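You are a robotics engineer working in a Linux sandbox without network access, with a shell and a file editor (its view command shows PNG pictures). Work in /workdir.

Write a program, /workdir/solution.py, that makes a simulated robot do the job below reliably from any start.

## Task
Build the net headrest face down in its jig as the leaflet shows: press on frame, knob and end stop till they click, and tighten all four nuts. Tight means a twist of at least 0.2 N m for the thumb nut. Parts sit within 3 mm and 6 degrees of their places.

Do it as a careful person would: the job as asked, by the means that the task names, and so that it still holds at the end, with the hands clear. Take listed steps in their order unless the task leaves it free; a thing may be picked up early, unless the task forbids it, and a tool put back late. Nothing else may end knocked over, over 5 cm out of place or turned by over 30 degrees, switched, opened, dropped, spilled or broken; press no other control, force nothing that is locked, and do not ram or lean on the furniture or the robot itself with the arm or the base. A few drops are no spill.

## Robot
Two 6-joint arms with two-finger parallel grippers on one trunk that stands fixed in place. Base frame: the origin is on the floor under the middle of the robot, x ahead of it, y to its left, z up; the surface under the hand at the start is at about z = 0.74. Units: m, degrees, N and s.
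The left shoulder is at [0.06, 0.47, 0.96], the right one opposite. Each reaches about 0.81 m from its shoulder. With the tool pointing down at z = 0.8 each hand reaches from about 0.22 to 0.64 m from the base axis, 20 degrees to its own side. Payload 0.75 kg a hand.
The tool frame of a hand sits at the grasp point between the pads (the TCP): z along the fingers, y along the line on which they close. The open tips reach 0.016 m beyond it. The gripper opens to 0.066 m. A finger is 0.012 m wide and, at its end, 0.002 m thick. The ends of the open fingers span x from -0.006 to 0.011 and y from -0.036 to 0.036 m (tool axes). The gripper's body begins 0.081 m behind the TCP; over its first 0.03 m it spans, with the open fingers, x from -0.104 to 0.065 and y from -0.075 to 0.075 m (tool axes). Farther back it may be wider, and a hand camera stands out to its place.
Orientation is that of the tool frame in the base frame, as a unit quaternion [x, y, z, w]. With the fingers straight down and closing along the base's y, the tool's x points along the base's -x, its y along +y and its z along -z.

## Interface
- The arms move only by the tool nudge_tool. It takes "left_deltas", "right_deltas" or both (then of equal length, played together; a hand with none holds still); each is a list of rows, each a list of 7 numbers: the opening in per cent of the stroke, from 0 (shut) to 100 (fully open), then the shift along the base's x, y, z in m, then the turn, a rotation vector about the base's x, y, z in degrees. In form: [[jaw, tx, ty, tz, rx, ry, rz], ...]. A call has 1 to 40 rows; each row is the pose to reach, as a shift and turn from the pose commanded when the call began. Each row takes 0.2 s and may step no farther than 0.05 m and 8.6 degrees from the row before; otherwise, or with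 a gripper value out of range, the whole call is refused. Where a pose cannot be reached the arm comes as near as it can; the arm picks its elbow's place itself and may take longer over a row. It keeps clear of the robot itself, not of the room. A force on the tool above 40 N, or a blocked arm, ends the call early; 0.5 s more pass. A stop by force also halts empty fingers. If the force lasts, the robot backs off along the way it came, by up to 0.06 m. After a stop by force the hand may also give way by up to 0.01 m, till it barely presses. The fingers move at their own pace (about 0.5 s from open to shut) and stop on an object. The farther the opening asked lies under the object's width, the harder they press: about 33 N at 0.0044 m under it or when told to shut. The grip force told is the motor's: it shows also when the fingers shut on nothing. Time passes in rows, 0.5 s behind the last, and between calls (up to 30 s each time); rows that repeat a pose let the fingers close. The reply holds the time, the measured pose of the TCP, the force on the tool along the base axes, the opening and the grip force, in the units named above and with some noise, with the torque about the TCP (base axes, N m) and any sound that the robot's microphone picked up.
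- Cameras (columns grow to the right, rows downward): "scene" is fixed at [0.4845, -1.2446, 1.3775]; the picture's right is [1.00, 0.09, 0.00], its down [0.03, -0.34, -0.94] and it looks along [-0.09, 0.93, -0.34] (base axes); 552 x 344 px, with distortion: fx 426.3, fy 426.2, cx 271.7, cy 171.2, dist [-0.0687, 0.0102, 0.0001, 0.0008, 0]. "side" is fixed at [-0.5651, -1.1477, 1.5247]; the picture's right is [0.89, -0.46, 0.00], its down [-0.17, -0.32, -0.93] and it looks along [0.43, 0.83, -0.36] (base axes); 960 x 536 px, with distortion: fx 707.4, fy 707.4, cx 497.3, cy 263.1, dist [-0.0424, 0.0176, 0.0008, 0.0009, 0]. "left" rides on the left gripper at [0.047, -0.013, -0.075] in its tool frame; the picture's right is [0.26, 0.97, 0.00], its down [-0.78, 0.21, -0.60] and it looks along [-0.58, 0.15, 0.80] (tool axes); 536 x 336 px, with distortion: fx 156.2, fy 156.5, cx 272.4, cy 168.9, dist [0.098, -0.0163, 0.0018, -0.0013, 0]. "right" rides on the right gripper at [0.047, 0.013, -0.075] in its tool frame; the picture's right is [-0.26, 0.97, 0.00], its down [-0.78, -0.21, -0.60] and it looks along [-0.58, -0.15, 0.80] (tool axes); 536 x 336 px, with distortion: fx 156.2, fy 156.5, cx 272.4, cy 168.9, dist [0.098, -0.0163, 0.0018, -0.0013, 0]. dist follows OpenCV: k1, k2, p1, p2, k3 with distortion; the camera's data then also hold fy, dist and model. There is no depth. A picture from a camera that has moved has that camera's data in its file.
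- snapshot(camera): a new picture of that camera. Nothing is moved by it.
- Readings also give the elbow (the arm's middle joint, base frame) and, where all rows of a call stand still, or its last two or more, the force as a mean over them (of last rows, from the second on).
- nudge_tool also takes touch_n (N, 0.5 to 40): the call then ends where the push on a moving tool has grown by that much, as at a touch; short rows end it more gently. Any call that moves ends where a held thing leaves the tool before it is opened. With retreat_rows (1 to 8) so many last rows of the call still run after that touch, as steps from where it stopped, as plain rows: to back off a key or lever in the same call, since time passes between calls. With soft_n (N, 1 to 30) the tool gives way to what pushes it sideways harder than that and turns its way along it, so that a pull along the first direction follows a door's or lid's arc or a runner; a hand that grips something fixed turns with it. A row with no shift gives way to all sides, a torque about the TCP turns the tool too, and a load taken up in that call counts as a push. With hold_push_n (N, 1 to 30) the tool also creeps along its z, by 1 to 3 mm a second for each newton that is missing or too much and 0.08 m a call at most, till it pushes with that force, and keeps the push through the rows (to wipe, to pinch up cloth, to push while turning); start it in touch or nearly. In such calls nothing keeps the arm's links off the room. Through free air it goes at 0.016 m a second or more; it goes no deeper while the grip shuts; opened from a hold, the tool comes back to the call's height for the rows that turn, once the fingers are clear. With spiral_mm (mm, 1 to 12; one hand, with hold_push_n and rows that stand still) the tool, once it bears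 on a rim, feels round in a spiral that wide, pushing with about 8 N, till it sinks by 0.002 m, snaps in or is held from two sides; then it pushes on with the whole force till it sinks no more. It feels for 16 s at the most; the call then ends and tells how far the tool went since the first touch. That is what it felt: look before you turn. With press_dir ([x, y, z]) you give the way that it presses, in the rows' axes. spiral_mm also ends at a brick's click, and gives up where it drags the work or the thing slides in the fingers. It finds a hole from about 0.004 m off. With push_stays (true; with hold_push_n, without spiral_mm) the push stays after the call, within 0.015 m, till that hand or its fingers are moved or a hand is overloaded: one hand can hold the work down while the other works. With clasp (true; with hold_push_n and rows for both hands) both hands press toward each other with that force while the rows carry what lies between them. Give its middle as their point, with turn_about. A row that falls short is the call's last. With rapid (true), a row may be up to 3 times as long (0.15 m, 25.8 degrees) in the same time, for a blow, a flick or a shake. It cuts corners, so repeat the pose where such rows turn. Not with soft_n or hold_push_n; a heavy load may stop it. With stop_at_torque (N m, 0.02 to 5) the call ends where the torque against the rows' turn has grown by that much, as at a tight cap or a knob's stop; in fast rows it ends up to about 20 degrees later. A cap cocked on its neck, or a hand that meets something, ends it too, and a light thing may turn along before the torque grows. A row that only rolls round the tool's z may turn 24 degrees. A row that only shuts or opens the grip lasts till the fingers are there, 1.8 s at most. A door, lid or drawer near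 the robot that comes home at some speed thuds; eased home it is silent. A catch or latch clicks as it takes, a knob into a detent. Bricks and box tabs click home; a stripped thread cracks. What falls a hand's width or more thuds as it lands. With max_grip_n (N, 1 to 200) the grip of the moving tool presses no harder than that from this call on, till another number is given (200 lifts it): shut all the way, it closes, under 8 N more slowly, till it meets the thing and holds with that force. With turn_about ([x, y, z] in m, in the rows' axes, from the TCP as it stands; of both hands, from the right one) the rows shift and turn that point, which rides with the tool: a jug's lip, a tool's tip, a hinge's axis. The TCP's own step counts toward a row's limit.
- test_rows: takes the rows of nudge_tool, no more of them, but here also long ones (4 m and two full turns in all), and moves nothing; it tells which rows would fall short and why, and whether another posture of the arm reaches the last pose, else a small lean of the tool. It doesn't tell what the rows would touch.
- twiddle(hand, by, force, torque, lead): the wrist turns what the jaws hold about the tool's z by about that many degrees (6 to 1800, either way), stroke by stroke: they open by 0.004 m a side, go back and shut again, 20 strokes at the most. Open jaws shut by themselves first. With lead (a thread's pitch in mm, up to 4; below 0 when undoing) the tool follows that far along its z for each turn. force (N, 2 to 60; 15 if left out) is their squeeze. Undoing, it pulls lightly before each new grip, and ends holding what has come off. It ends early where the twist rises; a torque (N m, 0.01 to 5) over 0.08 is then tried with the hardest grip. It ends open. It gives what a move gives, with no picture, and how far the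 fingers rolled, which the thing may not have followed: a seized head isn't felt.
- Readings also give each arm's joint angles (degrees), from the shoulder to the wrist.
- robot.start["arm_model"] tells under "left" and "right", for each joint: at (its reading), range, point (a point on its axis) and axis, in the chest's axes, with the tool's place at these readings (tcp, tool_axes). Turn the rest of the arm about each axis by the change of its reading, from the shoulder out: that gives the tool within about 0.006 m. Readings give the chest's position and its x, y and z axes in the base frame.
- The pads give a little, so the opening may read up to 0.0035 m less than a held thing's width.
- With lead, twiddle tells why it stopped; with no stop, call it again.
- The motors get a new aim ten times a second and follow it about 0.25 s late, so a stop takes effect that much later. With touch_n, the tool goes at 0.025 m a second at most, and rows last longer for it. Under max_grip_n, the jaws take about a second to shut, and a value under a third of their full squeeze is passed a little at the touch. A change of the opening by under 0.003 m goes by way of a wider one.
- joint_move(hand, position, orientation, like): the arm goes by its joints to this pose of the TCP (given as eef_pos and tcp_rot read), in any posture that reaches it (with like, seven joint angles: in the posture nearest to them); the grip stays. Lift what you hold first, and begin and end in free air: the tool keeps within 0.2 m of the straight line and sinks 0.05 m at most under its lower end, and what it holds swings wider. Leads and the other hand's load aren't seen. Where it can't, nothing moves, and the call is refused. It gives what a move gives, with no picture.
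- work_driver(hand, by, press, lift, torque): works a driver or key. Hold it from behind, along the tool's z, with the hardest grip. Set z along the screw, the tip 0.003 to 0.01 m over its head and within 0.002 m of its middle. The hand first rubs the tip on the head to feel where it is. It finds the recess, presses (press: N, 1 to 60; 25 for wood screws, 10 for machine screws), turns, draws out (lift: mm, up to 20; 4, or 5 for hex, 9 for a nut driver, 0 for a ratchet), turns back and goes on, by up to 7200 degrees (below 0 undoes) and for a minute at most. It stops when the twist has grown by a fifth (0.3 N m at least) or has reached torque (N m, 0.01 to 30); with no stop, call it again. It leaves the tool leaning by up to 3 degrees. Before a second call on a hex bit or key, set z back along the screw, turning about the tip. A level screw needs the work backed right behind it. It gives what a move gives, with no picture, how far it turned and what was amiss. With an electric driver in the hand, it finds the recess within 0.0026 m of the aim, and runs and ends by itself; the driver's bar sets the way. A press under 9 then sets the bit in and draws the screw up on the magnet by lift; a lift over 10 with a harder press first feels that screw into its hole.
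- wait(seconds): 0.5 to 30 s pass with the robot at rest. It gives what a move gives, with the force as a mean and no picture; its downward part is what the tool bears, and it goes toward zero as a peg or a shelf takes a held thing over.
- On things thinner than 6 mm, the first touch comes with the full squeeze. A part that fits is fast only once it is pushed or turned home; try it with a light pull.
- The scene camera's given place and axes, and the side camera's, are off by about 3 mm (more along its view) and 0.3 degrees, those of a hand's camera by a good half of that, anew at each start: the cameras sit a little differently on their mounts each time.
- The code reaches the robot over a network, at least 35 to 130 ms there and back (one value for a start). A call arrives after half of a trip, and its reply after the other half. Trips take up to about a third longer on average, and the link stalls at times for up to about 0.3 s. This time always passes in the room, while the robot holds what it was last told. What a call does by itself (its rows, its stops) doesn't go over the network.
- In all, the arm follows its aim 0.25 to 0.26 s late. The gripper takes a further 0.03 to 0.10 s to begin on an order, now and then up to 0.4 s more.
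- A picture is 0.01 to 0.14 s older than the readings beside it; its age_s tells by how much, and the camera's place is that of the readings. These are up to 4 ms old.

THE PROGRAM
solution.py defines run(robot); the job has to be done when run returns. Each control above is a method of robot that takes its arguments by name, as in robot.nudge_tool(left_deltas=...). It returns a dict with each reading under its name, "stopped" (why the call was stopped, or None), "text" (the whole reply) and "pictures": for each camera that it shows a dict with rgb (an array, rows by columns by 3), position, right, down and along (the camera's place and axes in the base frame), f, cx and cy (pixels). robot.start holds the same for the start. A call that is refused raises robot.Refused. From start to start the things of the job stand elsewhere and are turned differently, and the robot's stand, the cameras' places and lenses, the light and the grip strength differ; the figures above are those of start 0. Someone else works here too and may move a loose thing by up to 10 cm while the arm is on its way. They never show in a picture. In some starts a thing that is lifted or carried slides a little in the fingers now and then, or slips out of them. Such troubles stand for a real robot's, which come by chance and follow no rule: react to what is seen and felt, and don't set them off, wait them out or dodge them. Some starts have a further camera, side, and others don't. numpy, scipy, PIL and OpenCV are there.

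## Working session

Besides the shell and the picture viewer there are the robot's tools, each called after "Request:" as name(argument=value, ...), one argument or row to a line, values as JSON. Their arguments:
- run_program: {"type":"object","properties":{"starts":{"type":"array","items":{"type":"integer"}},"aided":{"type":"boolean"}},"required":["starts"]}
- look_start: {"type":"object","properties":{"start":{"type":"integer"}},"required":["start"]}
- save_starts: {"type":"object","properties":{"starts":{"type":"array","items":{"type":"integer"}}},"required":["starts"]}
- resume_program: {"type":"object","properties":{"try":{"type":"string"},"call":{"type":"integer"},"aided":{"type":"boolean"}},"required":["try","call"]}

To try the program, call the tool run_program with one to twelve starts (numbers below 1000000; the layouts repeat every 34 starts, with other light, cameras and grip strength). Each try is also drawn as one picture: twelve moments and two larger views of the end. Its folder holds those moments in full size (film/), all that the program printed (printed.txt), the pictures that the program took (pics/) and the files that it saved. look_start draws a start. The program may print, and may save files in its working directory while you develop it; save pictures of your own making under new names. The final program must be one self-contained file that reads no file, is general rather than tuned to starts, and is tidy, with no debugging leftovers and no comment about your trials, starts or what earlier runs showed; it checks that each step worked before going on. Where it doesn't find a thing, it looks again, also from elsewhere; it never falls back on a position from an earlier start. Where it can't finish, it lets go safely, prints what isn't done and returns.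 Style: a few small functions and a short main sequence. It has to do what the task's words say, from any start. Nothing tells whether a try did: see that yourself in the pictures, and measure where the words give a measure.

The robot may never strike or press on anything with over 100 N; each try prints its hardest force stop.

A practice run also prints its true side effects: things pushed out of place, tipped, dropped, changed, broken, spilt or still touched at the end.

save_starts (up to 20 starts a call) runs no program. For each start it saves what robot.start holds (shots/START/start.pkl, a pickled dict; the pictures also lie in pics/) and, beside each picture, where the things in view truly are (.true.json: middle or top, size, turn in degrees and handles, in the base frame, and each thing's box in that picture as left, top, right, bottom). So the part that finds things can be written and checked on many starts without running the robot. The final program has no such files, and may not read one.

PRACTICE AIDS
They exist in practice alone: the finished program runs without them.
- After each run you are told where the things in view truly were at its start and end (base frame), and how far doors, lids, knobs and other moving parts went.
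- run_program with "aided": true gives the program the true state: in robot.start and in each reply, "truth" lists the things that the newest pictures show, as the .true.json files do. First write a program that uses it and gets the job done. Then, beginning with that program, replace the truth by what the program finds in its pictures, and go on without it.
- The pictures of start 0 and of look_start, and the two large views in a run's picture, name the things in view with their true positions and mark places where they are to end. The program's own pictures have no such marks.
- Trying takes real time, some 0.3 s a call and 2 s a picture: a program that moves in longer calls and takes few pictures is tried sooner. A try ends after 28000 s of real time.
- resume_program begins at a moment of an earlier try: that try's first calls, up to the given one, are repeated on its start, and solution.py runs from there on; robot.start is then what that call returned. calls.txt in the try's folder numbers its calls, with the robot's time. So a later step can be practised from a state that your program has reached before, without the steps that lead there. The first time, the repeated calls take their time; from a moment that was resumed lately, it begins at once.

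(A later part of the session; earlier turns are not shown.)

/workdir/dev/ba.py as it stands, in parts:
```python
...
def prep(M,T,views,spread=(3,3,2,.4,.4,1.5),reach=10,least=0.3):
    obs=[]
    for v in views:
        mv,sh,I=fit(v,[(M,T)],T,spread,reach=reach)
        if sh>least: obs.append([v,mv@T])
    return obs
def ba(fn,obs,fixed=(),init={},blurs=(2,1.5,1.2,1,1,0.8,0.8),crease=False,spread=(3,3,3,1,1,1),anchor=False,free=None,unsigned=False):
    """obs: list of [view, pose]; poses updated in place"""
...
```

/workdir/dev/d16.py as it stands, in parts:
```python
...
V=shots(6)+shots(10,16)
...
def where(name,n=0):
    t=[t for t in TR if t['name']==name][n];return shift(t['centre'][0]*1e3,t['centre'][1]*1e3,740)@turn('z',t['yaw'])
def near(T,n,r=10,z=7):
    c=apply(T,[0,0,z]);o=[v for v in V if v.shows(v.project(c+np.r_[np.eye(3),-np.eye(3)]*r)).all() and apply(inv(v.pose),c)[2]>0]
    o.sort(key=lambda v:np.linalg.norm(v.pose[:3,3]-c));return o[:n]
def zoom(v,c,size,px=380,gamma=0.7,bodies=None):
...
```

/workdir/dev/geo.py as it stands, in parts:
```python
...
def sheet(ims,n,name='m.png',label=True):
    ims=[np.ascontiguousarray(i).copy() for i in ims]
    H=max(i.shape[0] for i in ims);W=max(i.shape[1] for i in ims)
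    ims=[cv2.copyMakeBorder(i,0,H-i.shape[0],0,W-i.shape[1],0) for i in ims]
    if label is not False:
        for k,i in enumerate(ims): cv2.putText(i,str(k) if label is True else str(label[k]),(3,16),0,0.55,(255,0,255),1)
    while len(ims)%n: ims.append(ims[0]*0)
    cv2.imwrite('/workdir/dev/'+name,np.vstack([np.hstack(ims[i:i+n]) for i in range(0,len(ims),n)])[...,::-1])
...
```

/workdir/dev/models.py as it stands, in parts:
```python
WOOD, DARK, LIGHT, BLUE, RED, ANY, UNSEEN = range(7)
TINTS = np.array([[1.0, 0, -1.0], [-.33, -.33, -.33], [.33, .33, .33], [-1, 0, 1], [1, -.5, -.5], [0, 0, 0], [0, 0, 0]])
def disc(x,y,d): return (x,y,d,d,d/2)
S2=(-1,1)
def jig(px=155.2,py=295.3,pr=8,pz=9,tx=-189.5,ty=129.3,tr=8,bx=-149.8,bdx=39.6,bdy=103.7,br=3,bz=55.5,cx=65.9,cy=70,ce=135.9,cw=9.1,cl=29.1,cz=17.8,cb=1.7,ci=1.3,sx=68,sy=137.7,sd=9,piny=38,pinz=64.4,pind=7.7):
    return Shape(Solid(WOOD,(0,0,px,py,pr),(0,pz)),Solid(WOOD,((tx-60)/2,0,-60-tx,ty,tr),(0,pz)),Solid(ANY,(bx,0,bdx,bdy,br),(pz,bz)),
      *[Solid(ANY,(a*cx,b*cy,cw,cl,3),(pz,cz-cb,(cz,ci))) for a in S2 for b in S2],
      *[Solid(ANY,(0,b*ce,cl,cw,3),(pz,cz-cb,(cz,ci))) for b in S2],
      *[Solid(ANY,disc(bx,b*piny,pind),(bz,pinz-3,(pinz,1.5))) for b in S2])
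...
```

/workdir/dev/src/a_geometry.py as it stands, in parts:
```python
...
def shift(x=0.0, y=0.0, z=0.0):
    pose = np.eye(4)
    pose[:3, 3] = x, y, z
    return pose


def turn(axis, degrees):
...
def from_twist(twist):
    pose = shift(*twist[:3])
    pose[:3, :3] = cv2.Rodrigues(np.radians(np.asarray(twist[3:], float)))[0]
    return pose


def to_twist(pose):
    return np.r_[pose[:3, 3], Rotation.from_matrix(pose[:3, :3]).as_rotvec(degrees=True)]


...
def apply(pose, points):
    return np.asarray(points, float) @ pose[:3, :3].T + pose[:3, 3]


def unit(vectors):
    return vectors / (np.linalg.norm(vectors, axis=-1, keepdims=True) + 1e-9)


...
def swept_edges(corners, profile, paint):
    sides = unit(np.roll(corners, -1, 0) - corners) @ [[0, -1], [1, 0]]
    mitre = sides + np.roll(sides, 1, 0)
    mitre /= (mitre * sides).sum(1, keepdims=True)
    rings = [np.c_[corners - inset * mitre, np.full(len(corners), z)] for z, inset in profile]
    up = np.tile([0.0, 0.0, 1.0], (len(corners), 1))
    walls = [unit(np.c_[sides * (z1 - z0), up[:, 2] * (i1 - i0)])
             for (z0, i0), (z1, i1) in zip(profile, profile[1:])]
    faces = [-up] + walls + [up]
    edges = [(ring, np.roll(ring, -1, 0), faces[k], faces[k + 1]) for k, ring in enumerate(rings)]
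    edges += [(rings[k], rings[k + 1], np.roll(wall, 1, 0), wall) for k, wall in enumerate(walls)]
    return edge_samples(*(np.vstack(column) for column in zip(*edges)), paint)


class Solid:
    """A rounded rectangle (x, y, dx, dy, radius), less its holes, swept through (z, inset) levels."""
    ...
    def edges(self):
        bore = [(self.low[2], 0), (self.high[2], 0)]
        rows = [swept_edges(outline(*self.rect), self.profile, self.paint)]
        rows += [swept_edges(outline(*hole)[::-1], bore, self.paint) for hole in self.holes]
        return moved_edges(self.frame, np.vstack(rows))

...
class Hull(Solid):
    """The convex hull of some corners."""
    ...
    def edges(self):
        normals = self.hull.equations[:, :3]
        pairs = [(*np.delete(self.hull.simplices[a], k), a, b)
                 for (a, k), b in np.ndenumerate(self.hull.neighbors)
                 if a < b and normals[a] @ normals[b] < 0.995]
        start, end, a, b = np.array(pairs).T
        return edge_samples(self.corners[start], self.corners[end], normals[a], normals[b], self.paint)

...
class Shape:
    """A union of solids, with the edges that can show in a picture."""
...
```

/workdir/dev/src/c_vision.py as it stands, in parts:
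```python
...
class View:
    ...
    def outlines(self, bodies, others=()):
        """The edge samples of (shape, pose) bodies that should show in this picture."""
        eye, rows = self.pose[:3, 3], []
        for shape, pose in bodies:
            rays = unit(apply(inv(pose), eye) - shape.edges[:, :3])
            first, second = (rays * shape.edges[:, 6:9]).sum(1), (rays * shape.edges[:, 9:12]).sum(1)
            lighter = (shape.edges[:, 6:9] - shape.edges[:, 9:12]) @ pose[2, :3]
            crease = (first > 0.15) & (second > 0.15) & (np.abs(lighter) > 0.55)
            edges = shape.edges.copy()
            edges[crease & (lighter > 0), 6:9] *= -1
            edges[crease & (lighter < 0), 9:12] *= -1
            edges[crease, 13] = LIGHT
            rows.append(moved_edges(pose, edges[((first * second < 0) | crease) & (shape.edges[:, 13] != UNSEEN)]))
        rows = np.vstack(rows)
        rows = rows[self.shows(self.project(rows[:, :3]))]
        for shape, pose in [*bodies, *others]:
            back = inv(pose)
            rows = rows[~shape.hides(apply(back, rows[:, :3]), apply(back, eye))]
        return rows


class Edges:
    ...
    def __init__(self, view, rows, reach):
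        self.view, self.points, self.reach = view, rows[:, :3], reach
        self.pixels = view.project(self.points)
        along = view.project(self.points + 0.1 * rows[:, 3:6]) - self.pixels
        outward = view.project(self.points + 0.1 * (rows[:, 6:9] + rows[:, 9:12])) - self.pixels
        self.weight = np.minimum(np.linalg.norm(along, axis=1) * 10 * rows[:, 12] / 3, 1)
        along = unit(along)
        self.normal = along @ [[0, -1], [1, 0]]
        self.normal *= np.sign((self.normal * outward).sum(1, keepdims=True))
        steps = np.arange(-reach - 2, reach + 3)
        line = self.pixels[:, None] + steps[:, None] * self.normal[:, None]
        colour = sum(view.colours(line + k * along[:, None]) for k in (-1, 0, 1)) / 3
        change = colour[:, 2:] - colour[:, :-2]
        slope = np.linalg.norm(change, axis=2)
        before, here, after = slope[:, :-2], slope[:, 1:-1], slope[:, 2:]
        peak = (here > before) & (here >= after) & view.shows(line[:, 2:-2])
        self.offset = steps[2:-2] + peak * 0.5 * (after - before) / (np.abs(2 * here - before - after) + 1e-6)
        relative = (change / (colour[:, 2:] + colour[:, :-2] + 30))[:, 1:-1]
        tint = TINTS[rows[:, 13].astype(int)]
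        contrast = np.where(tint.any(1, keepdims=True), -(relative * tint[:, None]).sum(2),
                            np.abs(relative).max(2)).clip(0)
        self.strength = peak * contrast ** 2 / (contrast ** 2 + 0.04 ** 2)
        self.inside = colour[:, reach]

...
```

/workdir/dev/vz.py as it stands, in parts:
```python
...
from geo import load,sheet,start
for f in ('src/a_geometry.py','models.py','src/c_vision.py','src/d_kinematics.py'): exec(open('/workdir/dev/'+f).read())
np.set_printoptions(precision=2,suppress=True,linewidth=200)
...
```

View /workdir/dev/m.png

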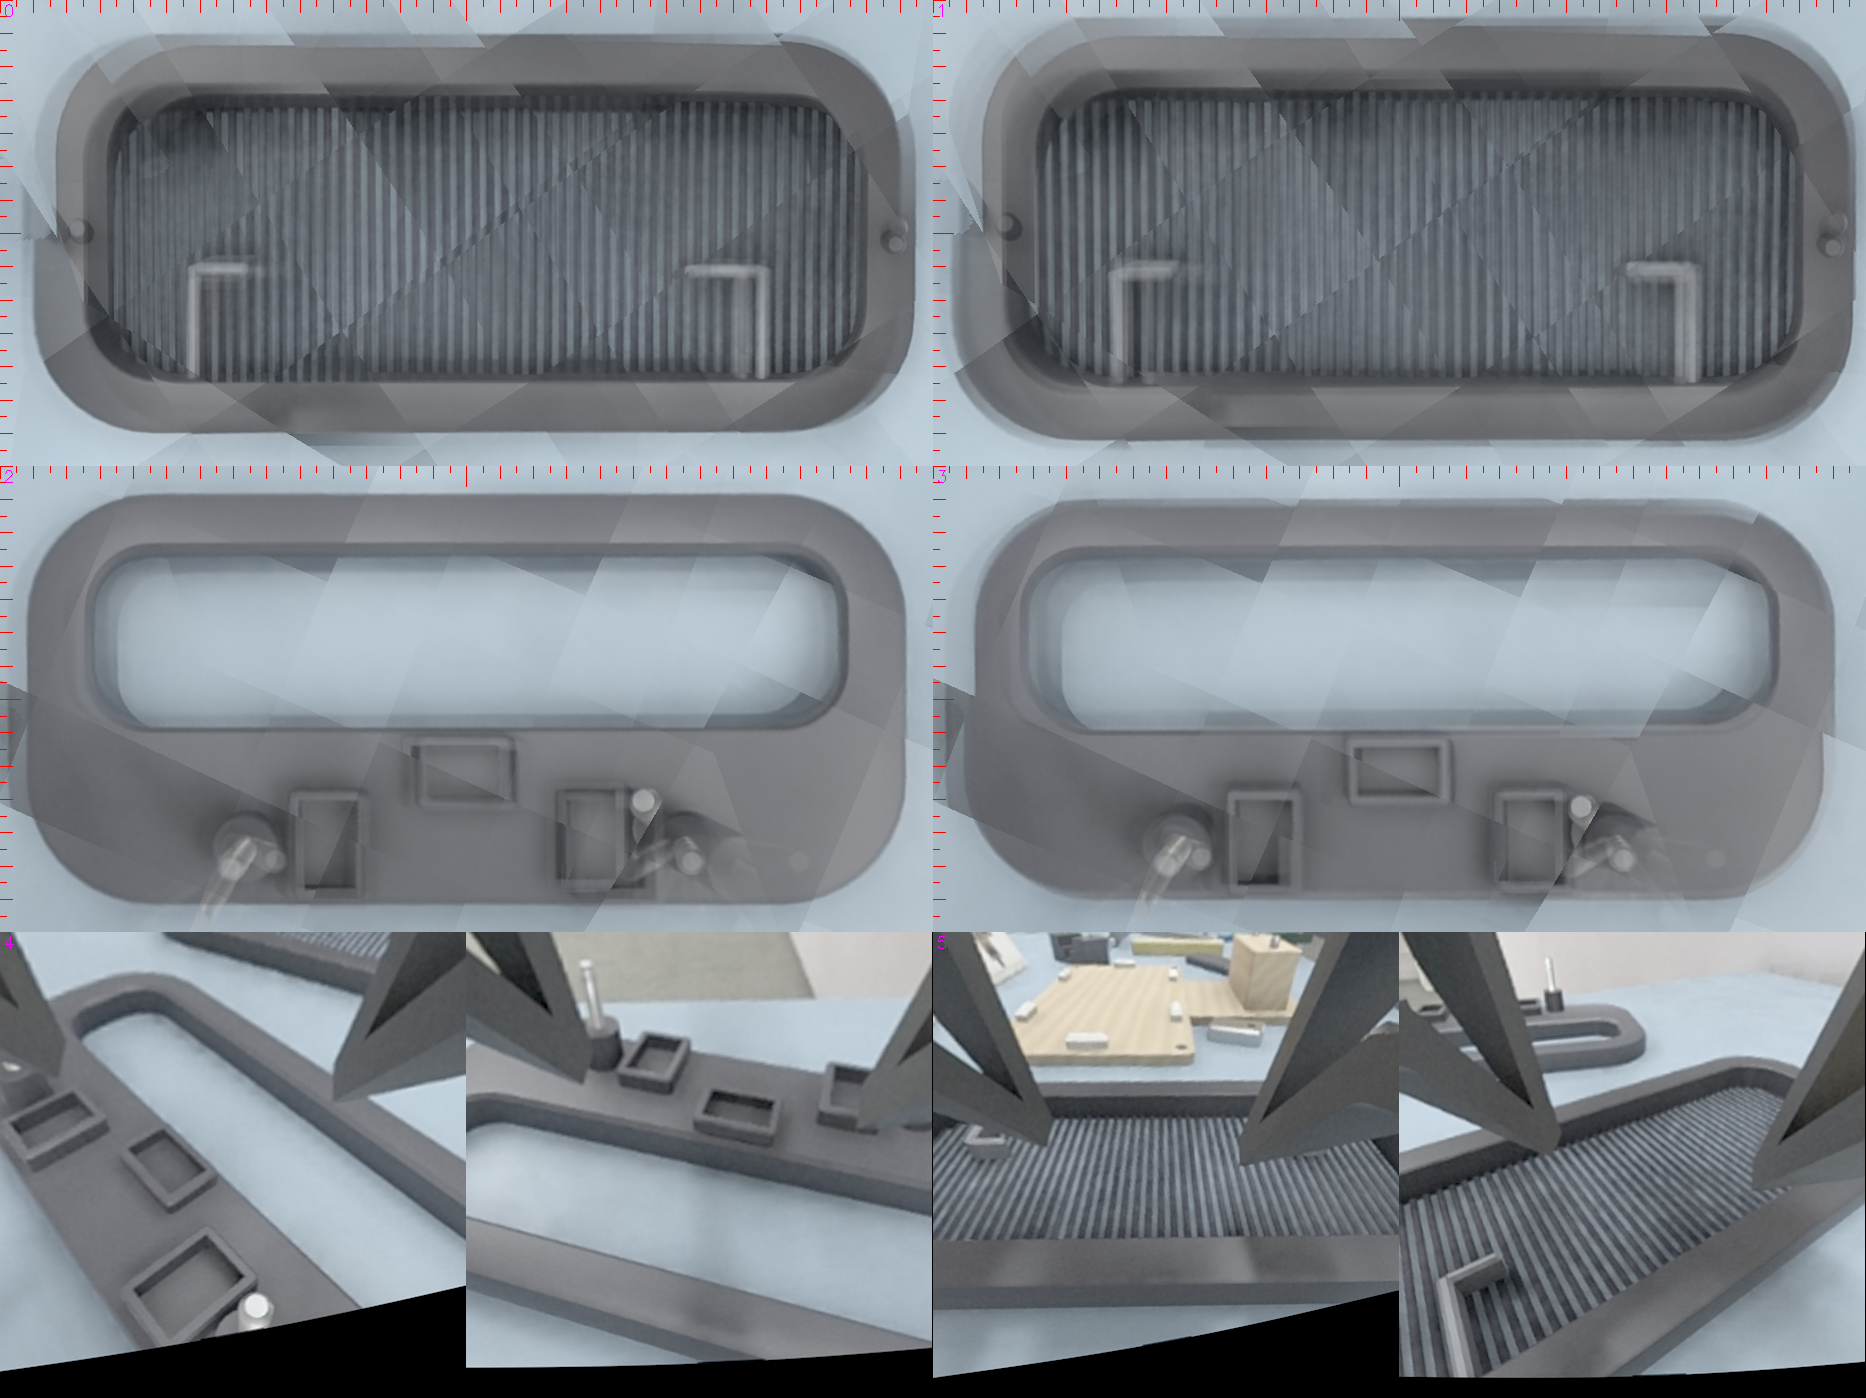

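```bash
cd /workdir/dev; cat >> models.py <<'E'
ACROSS=turn('x',90)
def panel(dx=120,dy=260,r=36,h=16,hdx=89,hdy=229,hr=22,py=122,pd=7,pz=23,by=84,bx=-11,bw=4,bz=12,bl=18):
    return Shape(Solid(DARK,(0,0,dx,dy,r),(0,h),[(0,0,hdx,hdy,hr)]),Solid(UNSEEN,(0,0,100,240,26),(-0.5,3)),
      *[Solid(ANY,disc(0,s*py,pd),(h,pz-2,(pz,1))) for s in S2],
      *[Solid(LIGHT,((bx+bw/2-45)/2,s*by,bx+bw/2+45,bw,0),(bz-2,bz)) for s in S2],
      *[Solid(LIGHT,(bx,s*(by-bl/2),bw,bl,0),(bz-2,bz)) for s in S2])
def frame(dx=124,dy=264,r=38,h=14,hx=18,hdx=53,hdy=226,hr=19,lx=-42,ly=40,ldx=31,ldy=23,w=2.5,wz=20,tx=-21,tdx=21,tdy=31,sx=-42,sy=66,bd=16,bz=30,sd=6,sz=58):
    return Shape(Solid(DARK,(0,0,dx,dy,r),(0,h),[(hx,0,hdx,hdy,hr)]),
      *[Solid(ANY,(x,y,a,b,0),(h,wz),[(x,y,a-2*w,b-2*w,0)]) for x,y,a,b in ((lx,ly,ldx,ldy),(lx,-ly,ldx,ldy),(tx,0,tdx,tdy))],
      *[Solid(DARK,disc(sx,s*sy,bd),(h,bz)) for s in S2],
      *[Solid(ANY,disc(sx,s*sy,sd),(bz,sz-1.5,(sz,1))) for s in S2])
def cushion(dx=28,dy=160,r=3,h=22,c=3,ci=3): return Shape(Solid(WOOD,(0,0,dx,dy,r),(0,h-c,(h,ci))))
def tiltpawl(dx=14,dy=24,r=1.5,h=13.5): return Shape(Solid(RED,(0,0,dx,dy,r),(0,h)))
def liner(dx=24,dy=16,h=16,gd=14,gz=18): return Shape(Solid(ANY,(0,h/2,dx,h,0),(-dy/2,dy/2),[disc(0,gz,gd)],ACROSS))
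def saddle(dx=44,dy=108,r=5,h=36,cw=42,cz=21,sw=17,sz=8,py=40,pd=6,pz=61):
    return Shape(Solid(DARK,(0,0,dx,dy,r),(0,sz)),
      *[Solid(DARK,(0,s*(dy/2-10),dx,20,r),(sz,h)) for s in S2],
      *[Solid(DARK,(0,s*(cw/2+12),dx,24,0),(sz,h)) for s in S2],
      *[Solid(DARK,(0,s*(sw/2+12),dx,24,0),(sz,cz)) for s in S2],
      *[Solid(ANY,disc(0,s*py,pd),(h,pz-1.5,(pz,1))) for s in S2])
def liftpawl(L=75,w=15,h=12,a=14,b=14,aw=26,bw=26,r=2.5):
    return Shape(Solid(BLUE,(0,0,60,w,0),(0,h)),Solid(BLUE,(L/2-a/2,0,a,aw,r),(0,h)),Solid(BLUE,(b/2-L/2,0,b,bw,r),(0,h)))
def cover(dx=44,dy=108,r=5,h=12,c=2,ci=2,hy=40,hd=7): return Shape(Solid(DARK,(0,0,dx,dy,r),(0,h-c,(h,ci)),[disc(0,s*hy,hd) for s in S2]))
def clamp(dx=26,dy=45,r=3.5,h=13,c=1.5,ci=1.5,hy=12,hd=7): return Shape(Solid(ANY,(0,0,dx,dy,r),(0,h-c,(h,ci)),[disc(0,hy,hd)]))
def knob(d=28,sd=18,z=20,c=2,ci=2,h=28): return Shape(Solid(ANY,disc(0,0,sd),(0,z)),Solid(ANY,disc(0,0,d),(z,h-c,(h,ci))))
def stop(d=22,h=14,c=1.5,ci=1.5): return Shape(Solid(RED,disc(0,0,d),(0,h-c,(h,ci))))
def nut(d=25,h=14,c=2,ci=2,bd=10,hd=5.5,b=2,bi=2): return Shape(Solid(BLUE,disc(0,0,d),((0,bi),b,h-c,(h,ci))),Solid(WOOD,disc(0,0,bd),(h,h+0.1),[disc(0,0,hd)]))
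def post(x0=10,x1=-195,w=40,z0=20,z1=35,r=4,c=1.5,ad=10,al=100,dd=22,kx=-50,ex=-180,pd=8,pz=43,gx=-35,gz=2,m0=-65,m1=-165,ml=28,ms=18):
    return Shape(Solid(ANY,((x0+x1)/2,0,x0-x1,w,r),(z0,z1-c,(z1,c))),Solid(ANY,disc(0,0,ad),(-al/2,al/2),frame=ACROSS),Solid(DARK,disc(0,0,dd),(-w/2,w/2),frame=ACROSS),
      Hull(DARK,[(x,s*w/2,z) for s in S2 for x,z in ((x0,0),(x0,z0+1),(gx,z0+1),(-10,gz))]),
      *[Solid(ANY,disc(x,0,pd),(z1,pz-2,(pz,1))) for x in (kx,ex)],
      *[Solid(LIGHT,(x,0,1.5,ml,0),(z1,z1+0.1)) for x in (m0,(m0+m1)/2,m1)])
E
cat > pba.py <<'E'
from d16 import *
import sys
A=dict(anchor=True,spread=(2,2,1,.2,.2,1),blurs=(3,2,2,1.5,1.5,1.2,1,1,.8,.8))
S={'panel':(panel,'net panel',0,90,V[:13]+V[131:133]+V[36:46],('dy',),200),
'frame':(frame,'headrest frame',0,90,V[23:36]+V[136:138]+V[8:13],('dy',),170),
'cushion':(cushion,'neck cushion',0,90,V[50:63]+V[160:162]+[V[91],V[106],V[168]],('dy',),170),
'tiltpawl':(tiltpawl,'tilt pawl',0,90,None,('dy',),45),
'liner':(liner,'pivot liner',1,90,None,('dx',),45),
'saddle':(saddle,'collar saddle',0,90,None,('dy',),130),
'liftpawl':(liftpawl,'lift pawl',0,90,None,('L',),90),
'cover':(cover,'collar cover',0,90,None,('dy',),130),
'clamp':(clamp,'pivot clamp',0,90,None,('dy',),70),
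'stop':(stop,'end stop',0,0,None,('d',),45),
'nut':(nut,'thumb nut',0,0,None,('h',),45),
'knob':(knob,'coat knob',0,0,None,('h',),50),
'post':(post,'headrest post',0,90,V[76:89]+V[167:169]+[V[91],V[106],V[74],V[160]],('x1',),230)}
ims=[];lab=[]
for n in sys.argv[1:]:
    fn,name,k,a,views,fixed,size=S[n];T=where(name,k)@turn('z',a)
    if n=='post': T=T@shift(92,0,11)@turn('y',9.1)@shift(0,0,0);T=where(name,k)@turn('z',a)@shift(92,0,11)@turn('y',-9.1)
    views=views or near(T,16)
    if n=='knob': views=[v for v in near(T,40) if v.k>108][:14]
    o=max((prep(fn(),T@turn('z',b),views,spread=(3,3,1,.2,.2,1.5),least=.5 if n=='clamp' else .25) for b in ((0,180) if n=='clamp' else (0,))),key=len)
    p=ba(fn,o,fixed=fixed,**A);M=fn(**p);print('    off',np.median([t[:3,3]-T[:3,3] for v,t in o],0))
    c=(M.low+M.high)/2
    o.sort(key=lambda x:np.linalg.norm(x[0].pose[:3,3]-apply(T,c))*(0.6+unit(x[0].pose[:3,3]-apply(T,c))[2]))
    for v,t in o[:4 if size>150 else 2]: ims.append(zoom(v,apply(t,c),size,470,.6,[(M,t)]));lab.append(v.k)
sheet(ims,4,label=lab)
E
python pba.py panel frame post saddle cover
```

```text
panel 23 share 0.76 dx=118.89, r=35.19, h=16.31, hdx=88.83, hdy=229.24, hr=22.77, py=122.30, pd=6.35, pz=23.86, by=83.82, bx=-10.91, bw=3.17, bz=13.54, bl=16.89
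    off [ 6.66 -4.38 -1.13]
frame 20 share 0.72 dx=123.06, r=37.79, h=14.50, hx=18.04, hdx=52.41, hdy=225.43, hr=18.41, lx=-42.08, ly=40.34, ldx=29.24, ldy=20.16, w=0.05, wz=21.73, tx=-20.41, tdx=17.83, tdy=29.33, sx=-42.21, sy=64.51, bd=17.01, bz=32.87, sd=4.49, sz=59.50
    off [ 7.68 -2.77 -1.29]
post 19 share 0.60 x0=7.42, w=42.37, z0=19.77, z1=33.88, r=3.97?, c=1.27, ad=10.37, al=97.49, dd=22.34?, kx=-49.69, ex=-179.94, pd=6.73, pz=41.59, gx=-44.43?, gz=-7.62?, m0=-64.85, m1=-166.22, ml=33.83?, ms=18.00?
    off [ 3.52 -4.32 -0.56]
saddle 16 share 0.75 dx=43.72, r=6.12, h=35.84, cw=45.19, cz=19.95, sw=16.63, sz=7.88, py=40.56, pd=4.42, pz=61.59
    off [ 3.96 -4.72 -0.52]
cover 16 share 0.82 dx=44.08, r=5.88, h=13.59, c=4.55, ci=8.04?, hy=39.86, hd=4.29
    off [-0.56 -0.43 -0.45]
```

View /workdir/dev/m.png

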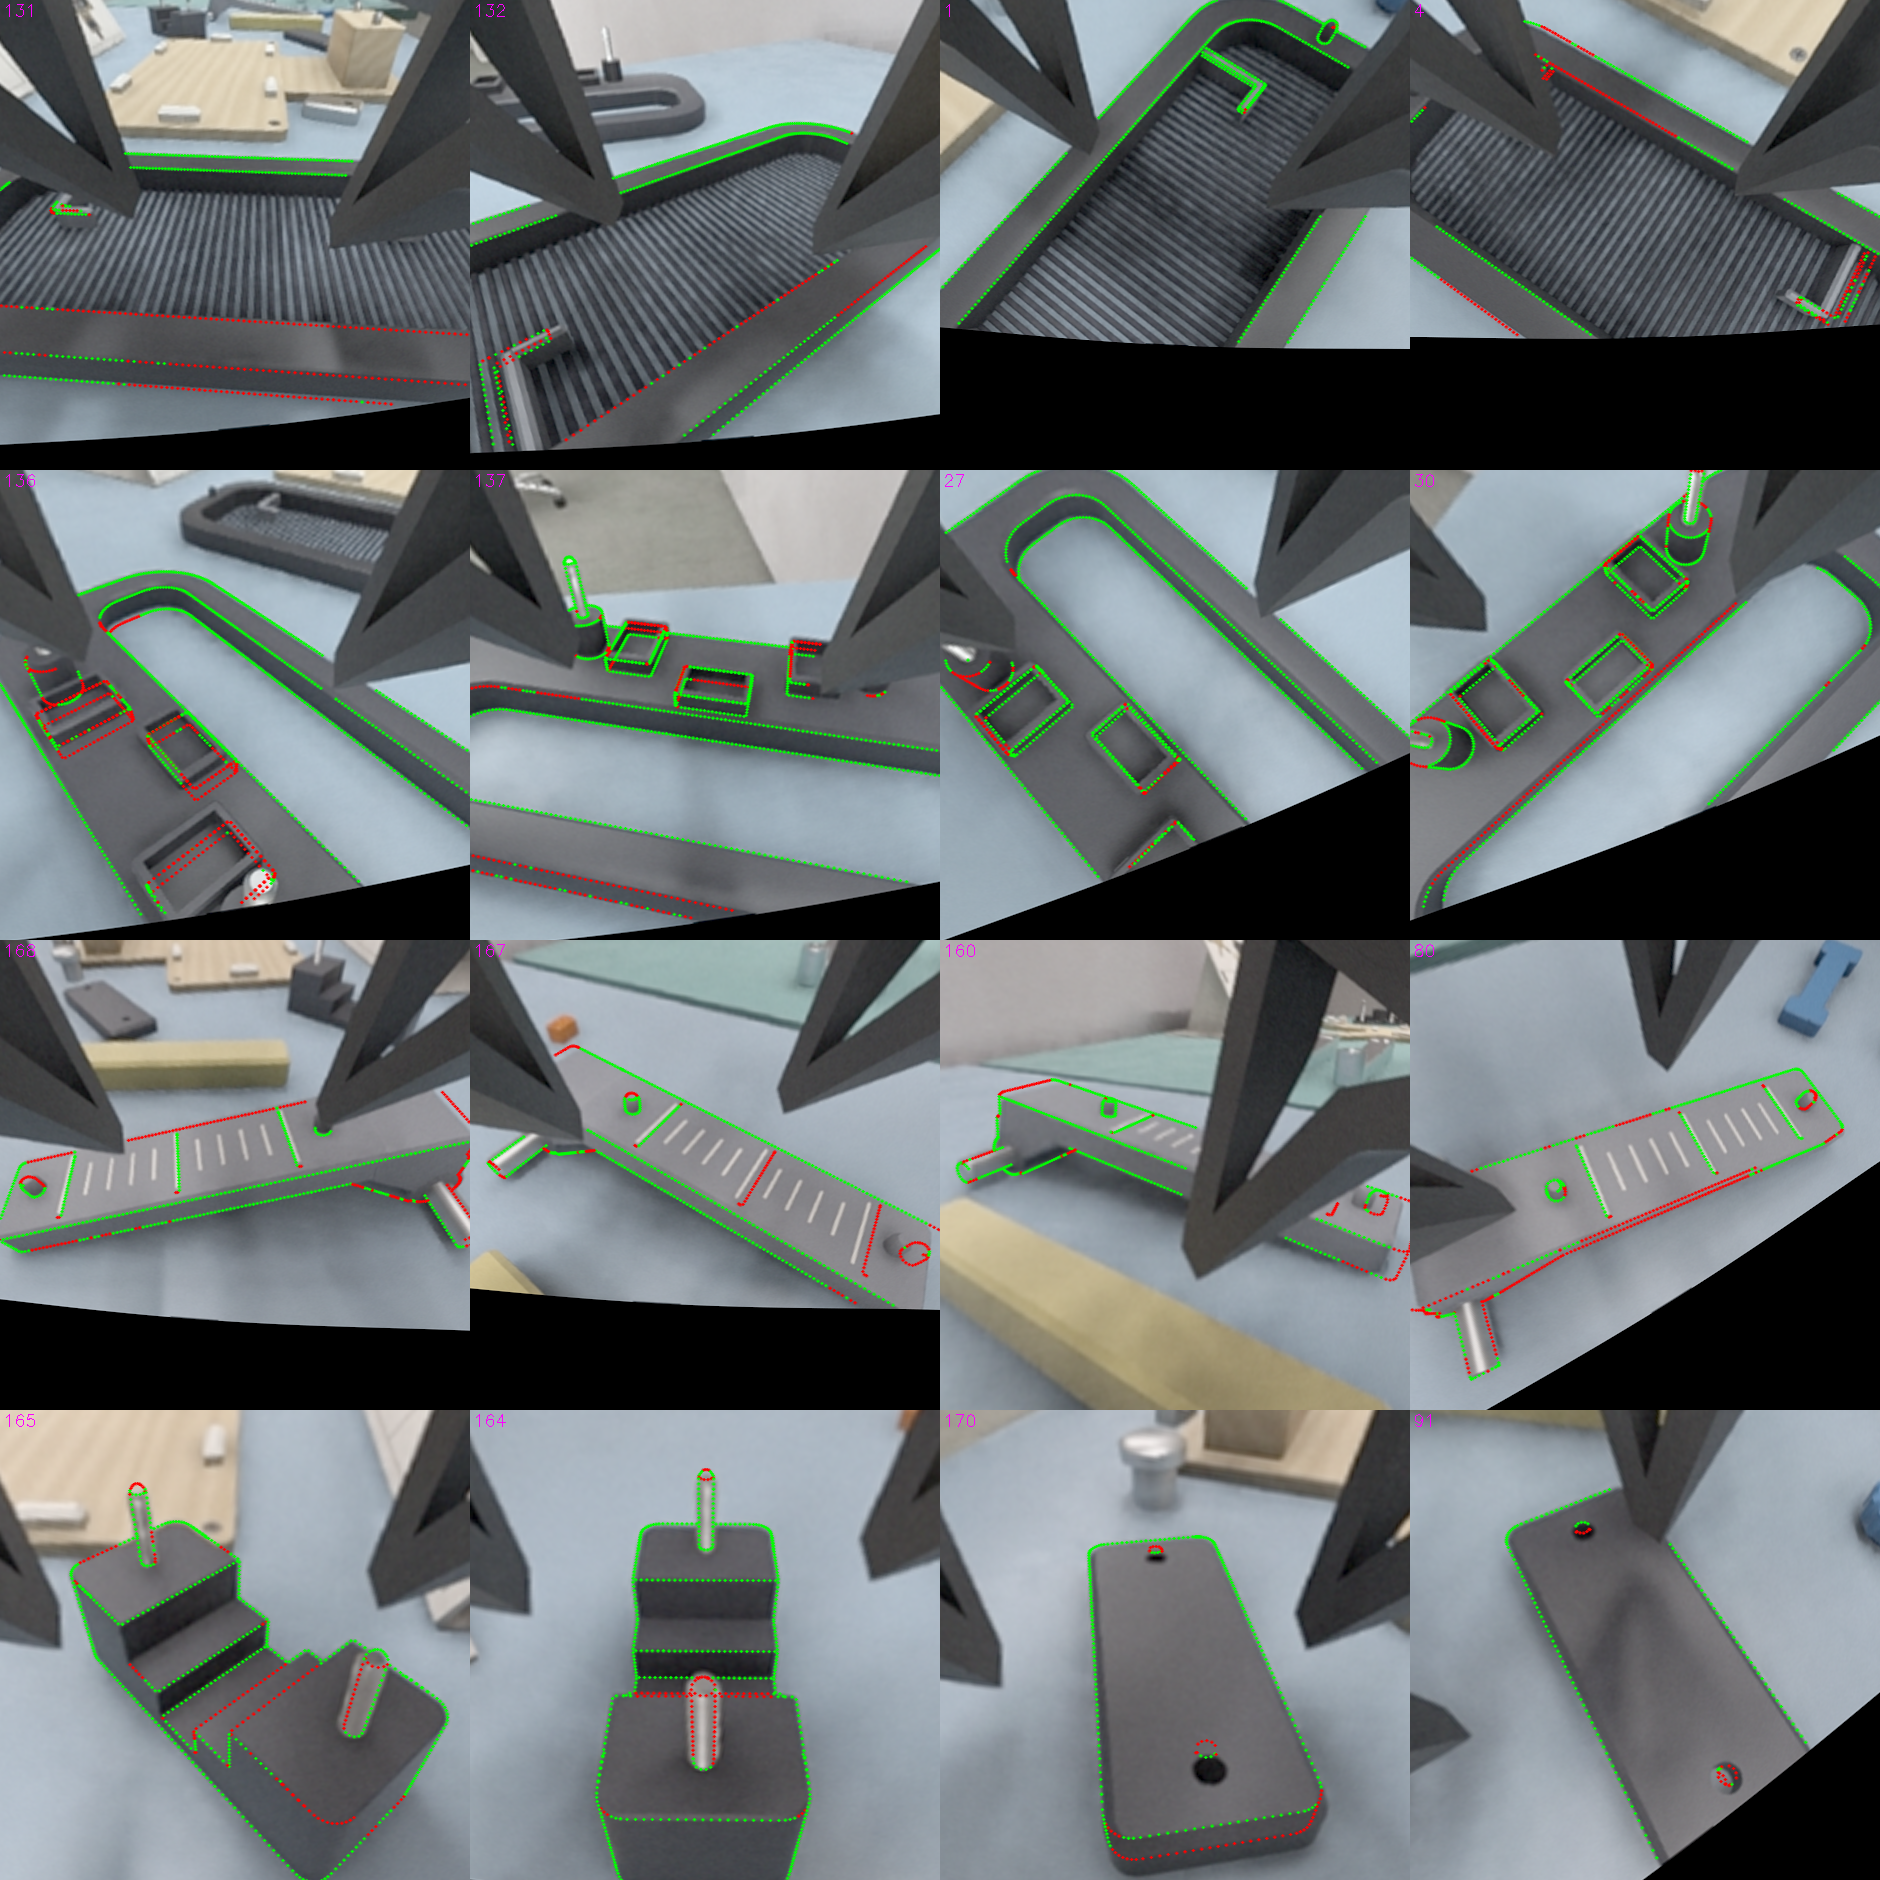

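```bash
cd /workdir/dev; python - <<'E'
s=open('models.py').read()
a=s.index("WOOD, DARK");b=s.index("def disc")
s='''WOOD, DARK, LIGHT, BLUE, RED, SHADED, WHITE, GREY, ANY, UNSEEN = range(10)
WARMER, BLUER, REDDER = (1, 0, -1), (-1, 0, 1), (1, -0.5, -0.5)
LIGHTER, DARKER, EITHER = (0.33,) * 3, (-0.33,) * 3, (0, 0, 0)
TINTS = np.array([(WARMER, WARMER), (DARKER, DARKER), (LIGHTER, LIGHTER), (BLUER, BLUER), (REDDER, REDDER),
                  (DARKER, LIGHTER), (EITHER, LIGHTER), (DARKER, EITHER), (EITHER, EITHER), (EITHER, EITHER)])
'''+s[b:]
s=s.replace("Solid(ANY,(bx,0,bdx","Solid(GREY,(bx,0,bdx").replace("Solid(ANY,(a*cx","Solid(WHITE,(a*cx").replace("Solid(ANY,(0,b*ce","Solid(WHITE,(0,b*ce")
s=s.replace("Solid(ANY,disc(0,s*py,pd),(h,pz-2","Solid(SHADED,disc(0,s*py,pd),(h,pz-2").replace("Solid(ANY,(x,y,a,b,0)","Solid(SHADED,(x,y,a,b,0)").replace("Solid(DARK,disc(sx,s*sy,bd)","Solid(SHADED,disc(sx,s*sy,bd)")
s=s.replace("Solid(ANY,(0,h/2,dx,h,0)","Solid(WHITE,(0,h/2,dx,h,0)").replace("Solid(ANY,((x0+x1)/2","Solid(GREY,((x0+x1)/2").replace("Solid(ANY,disc(x,0,pd),(z1","Solid(SHADED,disc(x,0,pd),(z1")
s=s.replace("def cover(dx=44,dy=108,r=5,h=12,c=2,ci=2,hy=40,hd=7): return Shape(Solid(DARK,(0,0,dx,dy,r),(0,h-c,(h,ci)),[disc(0,s*hy,hd) for s in S2]))","def cover(dx=44,dy=108,r=6,h=12,c=2,hy=40,hd=7): return Shape(Solid(DARK,(0,0,dx,dy,r),(0,h-c,(h,c))),*[Solid(DARK,disc(0,s*hy,hd),(h,h+0.1)) for s in S2])")
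s=s.replace("(0,h-c,(h,ci)),[disc(0,hy,hd)]))","(0,h-c,(h,c))),Solid(DARK,disc(0,hy,hd),(h,h+0.1)))").replace("(h,ci)","(h,c)").replace("(0,bi)","(0,b)")
import re
s=re.sub(r"(c=[\d.]+),ci=[\d.]+",r"\1",s).replace(",bi=2","")
s=s.replace("*[Solid(LIGHT,(x,0,1.5,ml,0),(z1,z1+0.1)) for x in (m0,(m0+m1)/2,m1)])","*[Solid(LIGHT,(x,0,1.5,ml,0),(z1,z1+0.1)) for x in (m0,(m0+m1)/2,m1)])").replace(",ms=18","").replace("gx=-35,gz=2","gx=-42,gz=-4").replace("ml=28","ml=32")
open('models.py','w').write(s)
s=open('src/c_vision.py').read()
s=s.replace("""            edges[crease, 13] = LIGHT
""","""            edges[crease, 13] = LIGHT
            edges[first < 0, 6:12] = np.roll(edges[first < 0, 6:12], 3, axis=1)
""").replace("TINTS[rows[:, 13].astype(int)]","TINTS[rows[:, 13].astype(int), (rows[:, 8] > 0.5).astype(int)]")
s=s.replace("""        self.strength = peak * contrast ** 2 / (contrast ** 2 + 0.04 ** 2)
""","""        self.strength = peak * contrast ** 2 / (cv2.dilate(peak * contrast, np.ones((1, 7))) ** 2 + 0.03 ** 2)
""")
open('src/c_vision.py','w').write(s)
s=open('pba.py').read()
s=s.replace("    o=max(","""    T0=T;T=shift(*((7,-4,-1) if T[1,3]>0 else (4,-4,0)))@T
    for it in range(2):
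      o=prep(fn(),T,views,spread=(2.5,2.5,.5,.1,.1,1),least=.3);T=T@from_twist(np.median([to_twist(inv(T)@t) for v,t in o],0))
    o=max(""").replace("spread=(3,3,1,.2,.2,1.5),least=.5","spread=(1,1,1,.2,.2,.3),least=.5").replace("spread=(2,2,1,.2,.2,1),blurs=(3,2,2,","spread=(1,1,1,.2,.2,.3),blurs=(2,2,").replace("-T[:3,3] for v,t in o],0))\n    c=","-T0[:3,3] for v,t in o],0),np.std([t[:3,3] for v,t in o],0))\n    c=")
s=s.replace("size,470","size,400").replace("4 if size>150 else 2","2")
open('pba.py','w').write(s)
E
python pba.py panel frame post saddle cover cushion
```

```text
panel 23 share 0.84 dx=119.75, r=35.41, h=15.83, hdx=89.41, hdy=229.24, hr=22.59, py=122.15, pd=6.34, pz=23.81?, by=83.49, bx=-11.07, bw=3.46, bz=12.98, bl=16.16
    off [ 6.87 -4.15 -1.38] [0.45 0.34 0.68]
frame 20 share 0.75 dx=122.92, r=37.85, h=14.49, hx=18.07, hdx=52.31, hdy=225.41, hr=18.38, lx=-42.35, ly=40.47, ldx=30.25, ldy=22.25, w=2.49, wz=22.68, tx=-21.49, tdx=19.93, tdy=30.52, sx=-42.40, sy=64.59, bd=17.35, bz=31.91, sd=5.19, sz=58.45
    off [ 8.52 -3.07 -1.04] [0.69 0.43 0.38]
post 19 share 0.59 x0=7.41, w=44.23, z0=14.27, z1=34.16, r=4.74, c=1.23, ad=11.06, al=99.00, dd=23.02, kx=-49.61, ex=-179.50, pd=7.82, pz=42.43, gx=-41.30?, gz=-7.42?, m0=-64.76, m1=-166.24, ml=32.06?
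    off [ 3.67 -4.77 -1.39] [1.46 0.85 1.58]
saddle 16 share 0.76 dx=43.68, r=6.07, h=35.91, cw=45.27, cz=20.03, sw=16.61, sz=7.97, py=40.33, pd=4.98, pz=61.42
    off [ 4.21 -4.74 -0.64] [0.5  0.64 0.52]
cover 16 share 0.80 dx=44.37, r=6.00, h=11.66, c=2.85, hy=40.09, hd=7.15
    off [ 0.52 -2.6  -1.27] [2.77 1.42 0.85]
cushion 17 share 0.88 dx=27.78, r=3.40, h=22.33?, c=4.11?
    off [ 3.77 -4.14 -0.25] [0.86 1.19 1.06]
```

View /workdir/dev/m.png

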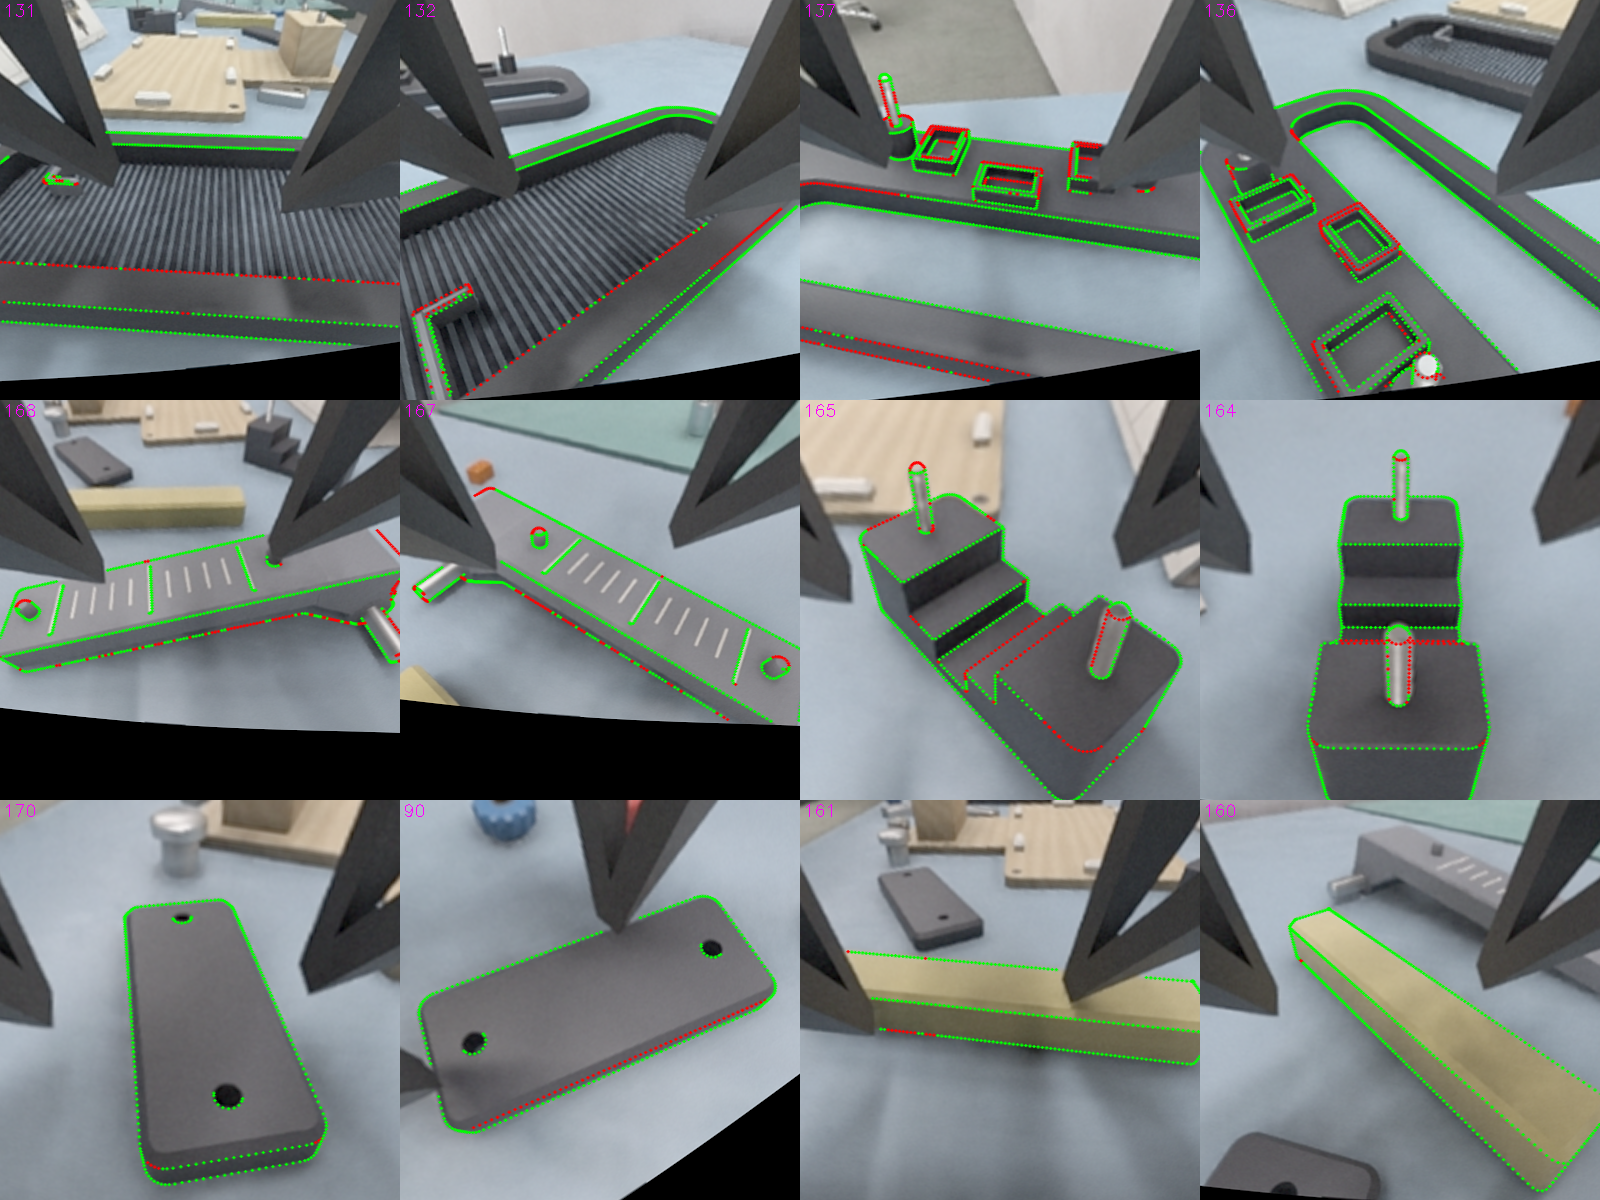

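```bash
cd /workdir/dev; python - <<'E'
s=open('src/a_geometry.py').read()
s=s.replace("faces = [-up] + walls + [up]","faces = [np.c_[0.03 * sides, -up[:, 2]]] + walls + [up]")
open('src/a_geometry.py','w').write(s)
s=open('models.py').read()
s=s.replace("(h,h+0.1)","(h-0.05,)").replace("(z1,z1+0.1)","(z1-0.05,)")
s=s.replace("x0=10,x1=-195,w=40,z0=20,z1=35,r=4,c=1.5,ad=10,al=100,dd=22,kx=-50,ex=-180,pd=8,pz=43,gx=-42,gz=-4,m0=-65,m1=-165,","x0=11.5,x1=-193,w=44,z0=18,z1=34,r=4,c=1.5,ad=11,al=100,dd=24,kx=-49,ex=-178,pd=8,pz=42,gx=-42,gz=-6,m0=-64,m1=-164,")
open('models.py','w').write(s)
s=open('pba.py').read()
s=s.replace("shift(92,0,11)@turn('y',-9.1)","shift(90,0,12)@turn('y',-8.9)").replace("size,400","size,330").replace("sheet(ims,4","sheet(ims,6").replace("o[:2]","o[:3]")
open('pba.py','w').write(s)
E
python pba.py post tiltpawl liner liftpawl clamp stop nut knob
```

```text
post 19 share 0.61 x0=9.17, w=43.91, z0=13.72, z1=33.95, r=5.12, c=1.78, ad=11.79, al=98.35, dd=24.67?, kx=-49.17, ex=-177.65, pd=7.95, pz=41.56, gx=-41.26?, gz=-8.10?, m0=-64.18, m1=-164.66, ml=32.44
    off [ 4.54 -4.87 -0.81] [0.87 0.58 1.54]
tiltpawl 15 share 0.86 dx=13.95, r=1.82?, h=12.79
    off [ 1.86 -5.09 -0.66] [0.51 0.45 0.43]
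liner 16 share 0.67 dy=15.66, h=15.20, gd=11.38, gz=15.29?
    off [ 4.88 -4.18 -0.92] [0.43 0.66 0.5 ]
liftpawl 16 share 0.83 w=15.88, h=11.00, a=13.87, b=13.87, aw=25.71, bw=25.64, r=2.83
    off [ 1.44 -3.31 -0.86] [0.71 0.57 0.42]
clamp 11 share 0.64 dx=25.68, r=5.50, h=15.14?, c=2.95, hy=11.93, hd=6.73
    off [ 4.86 -4.29 -3.39] [0.43 0.68 1.01]
stop 16 share 0.44 h=12.50, c=0.43
    off [ 2.92 -3.34 -0.42] [0.68 0.79 0.59]
nut 16 share 0.71 d=25.05, c=1.02, bd=9.64, hd=5.50?, b=4.32
    off [ 3.54 -3.61 -0.15] [0.37 0.37 0.48]
knob 11 share 0.54 d=26.83, sd=19.33?, z=19.64?, c=2.18?
    off [ 3.52 -3.33  0.1 ] [0.88 0.32 0.37]
```

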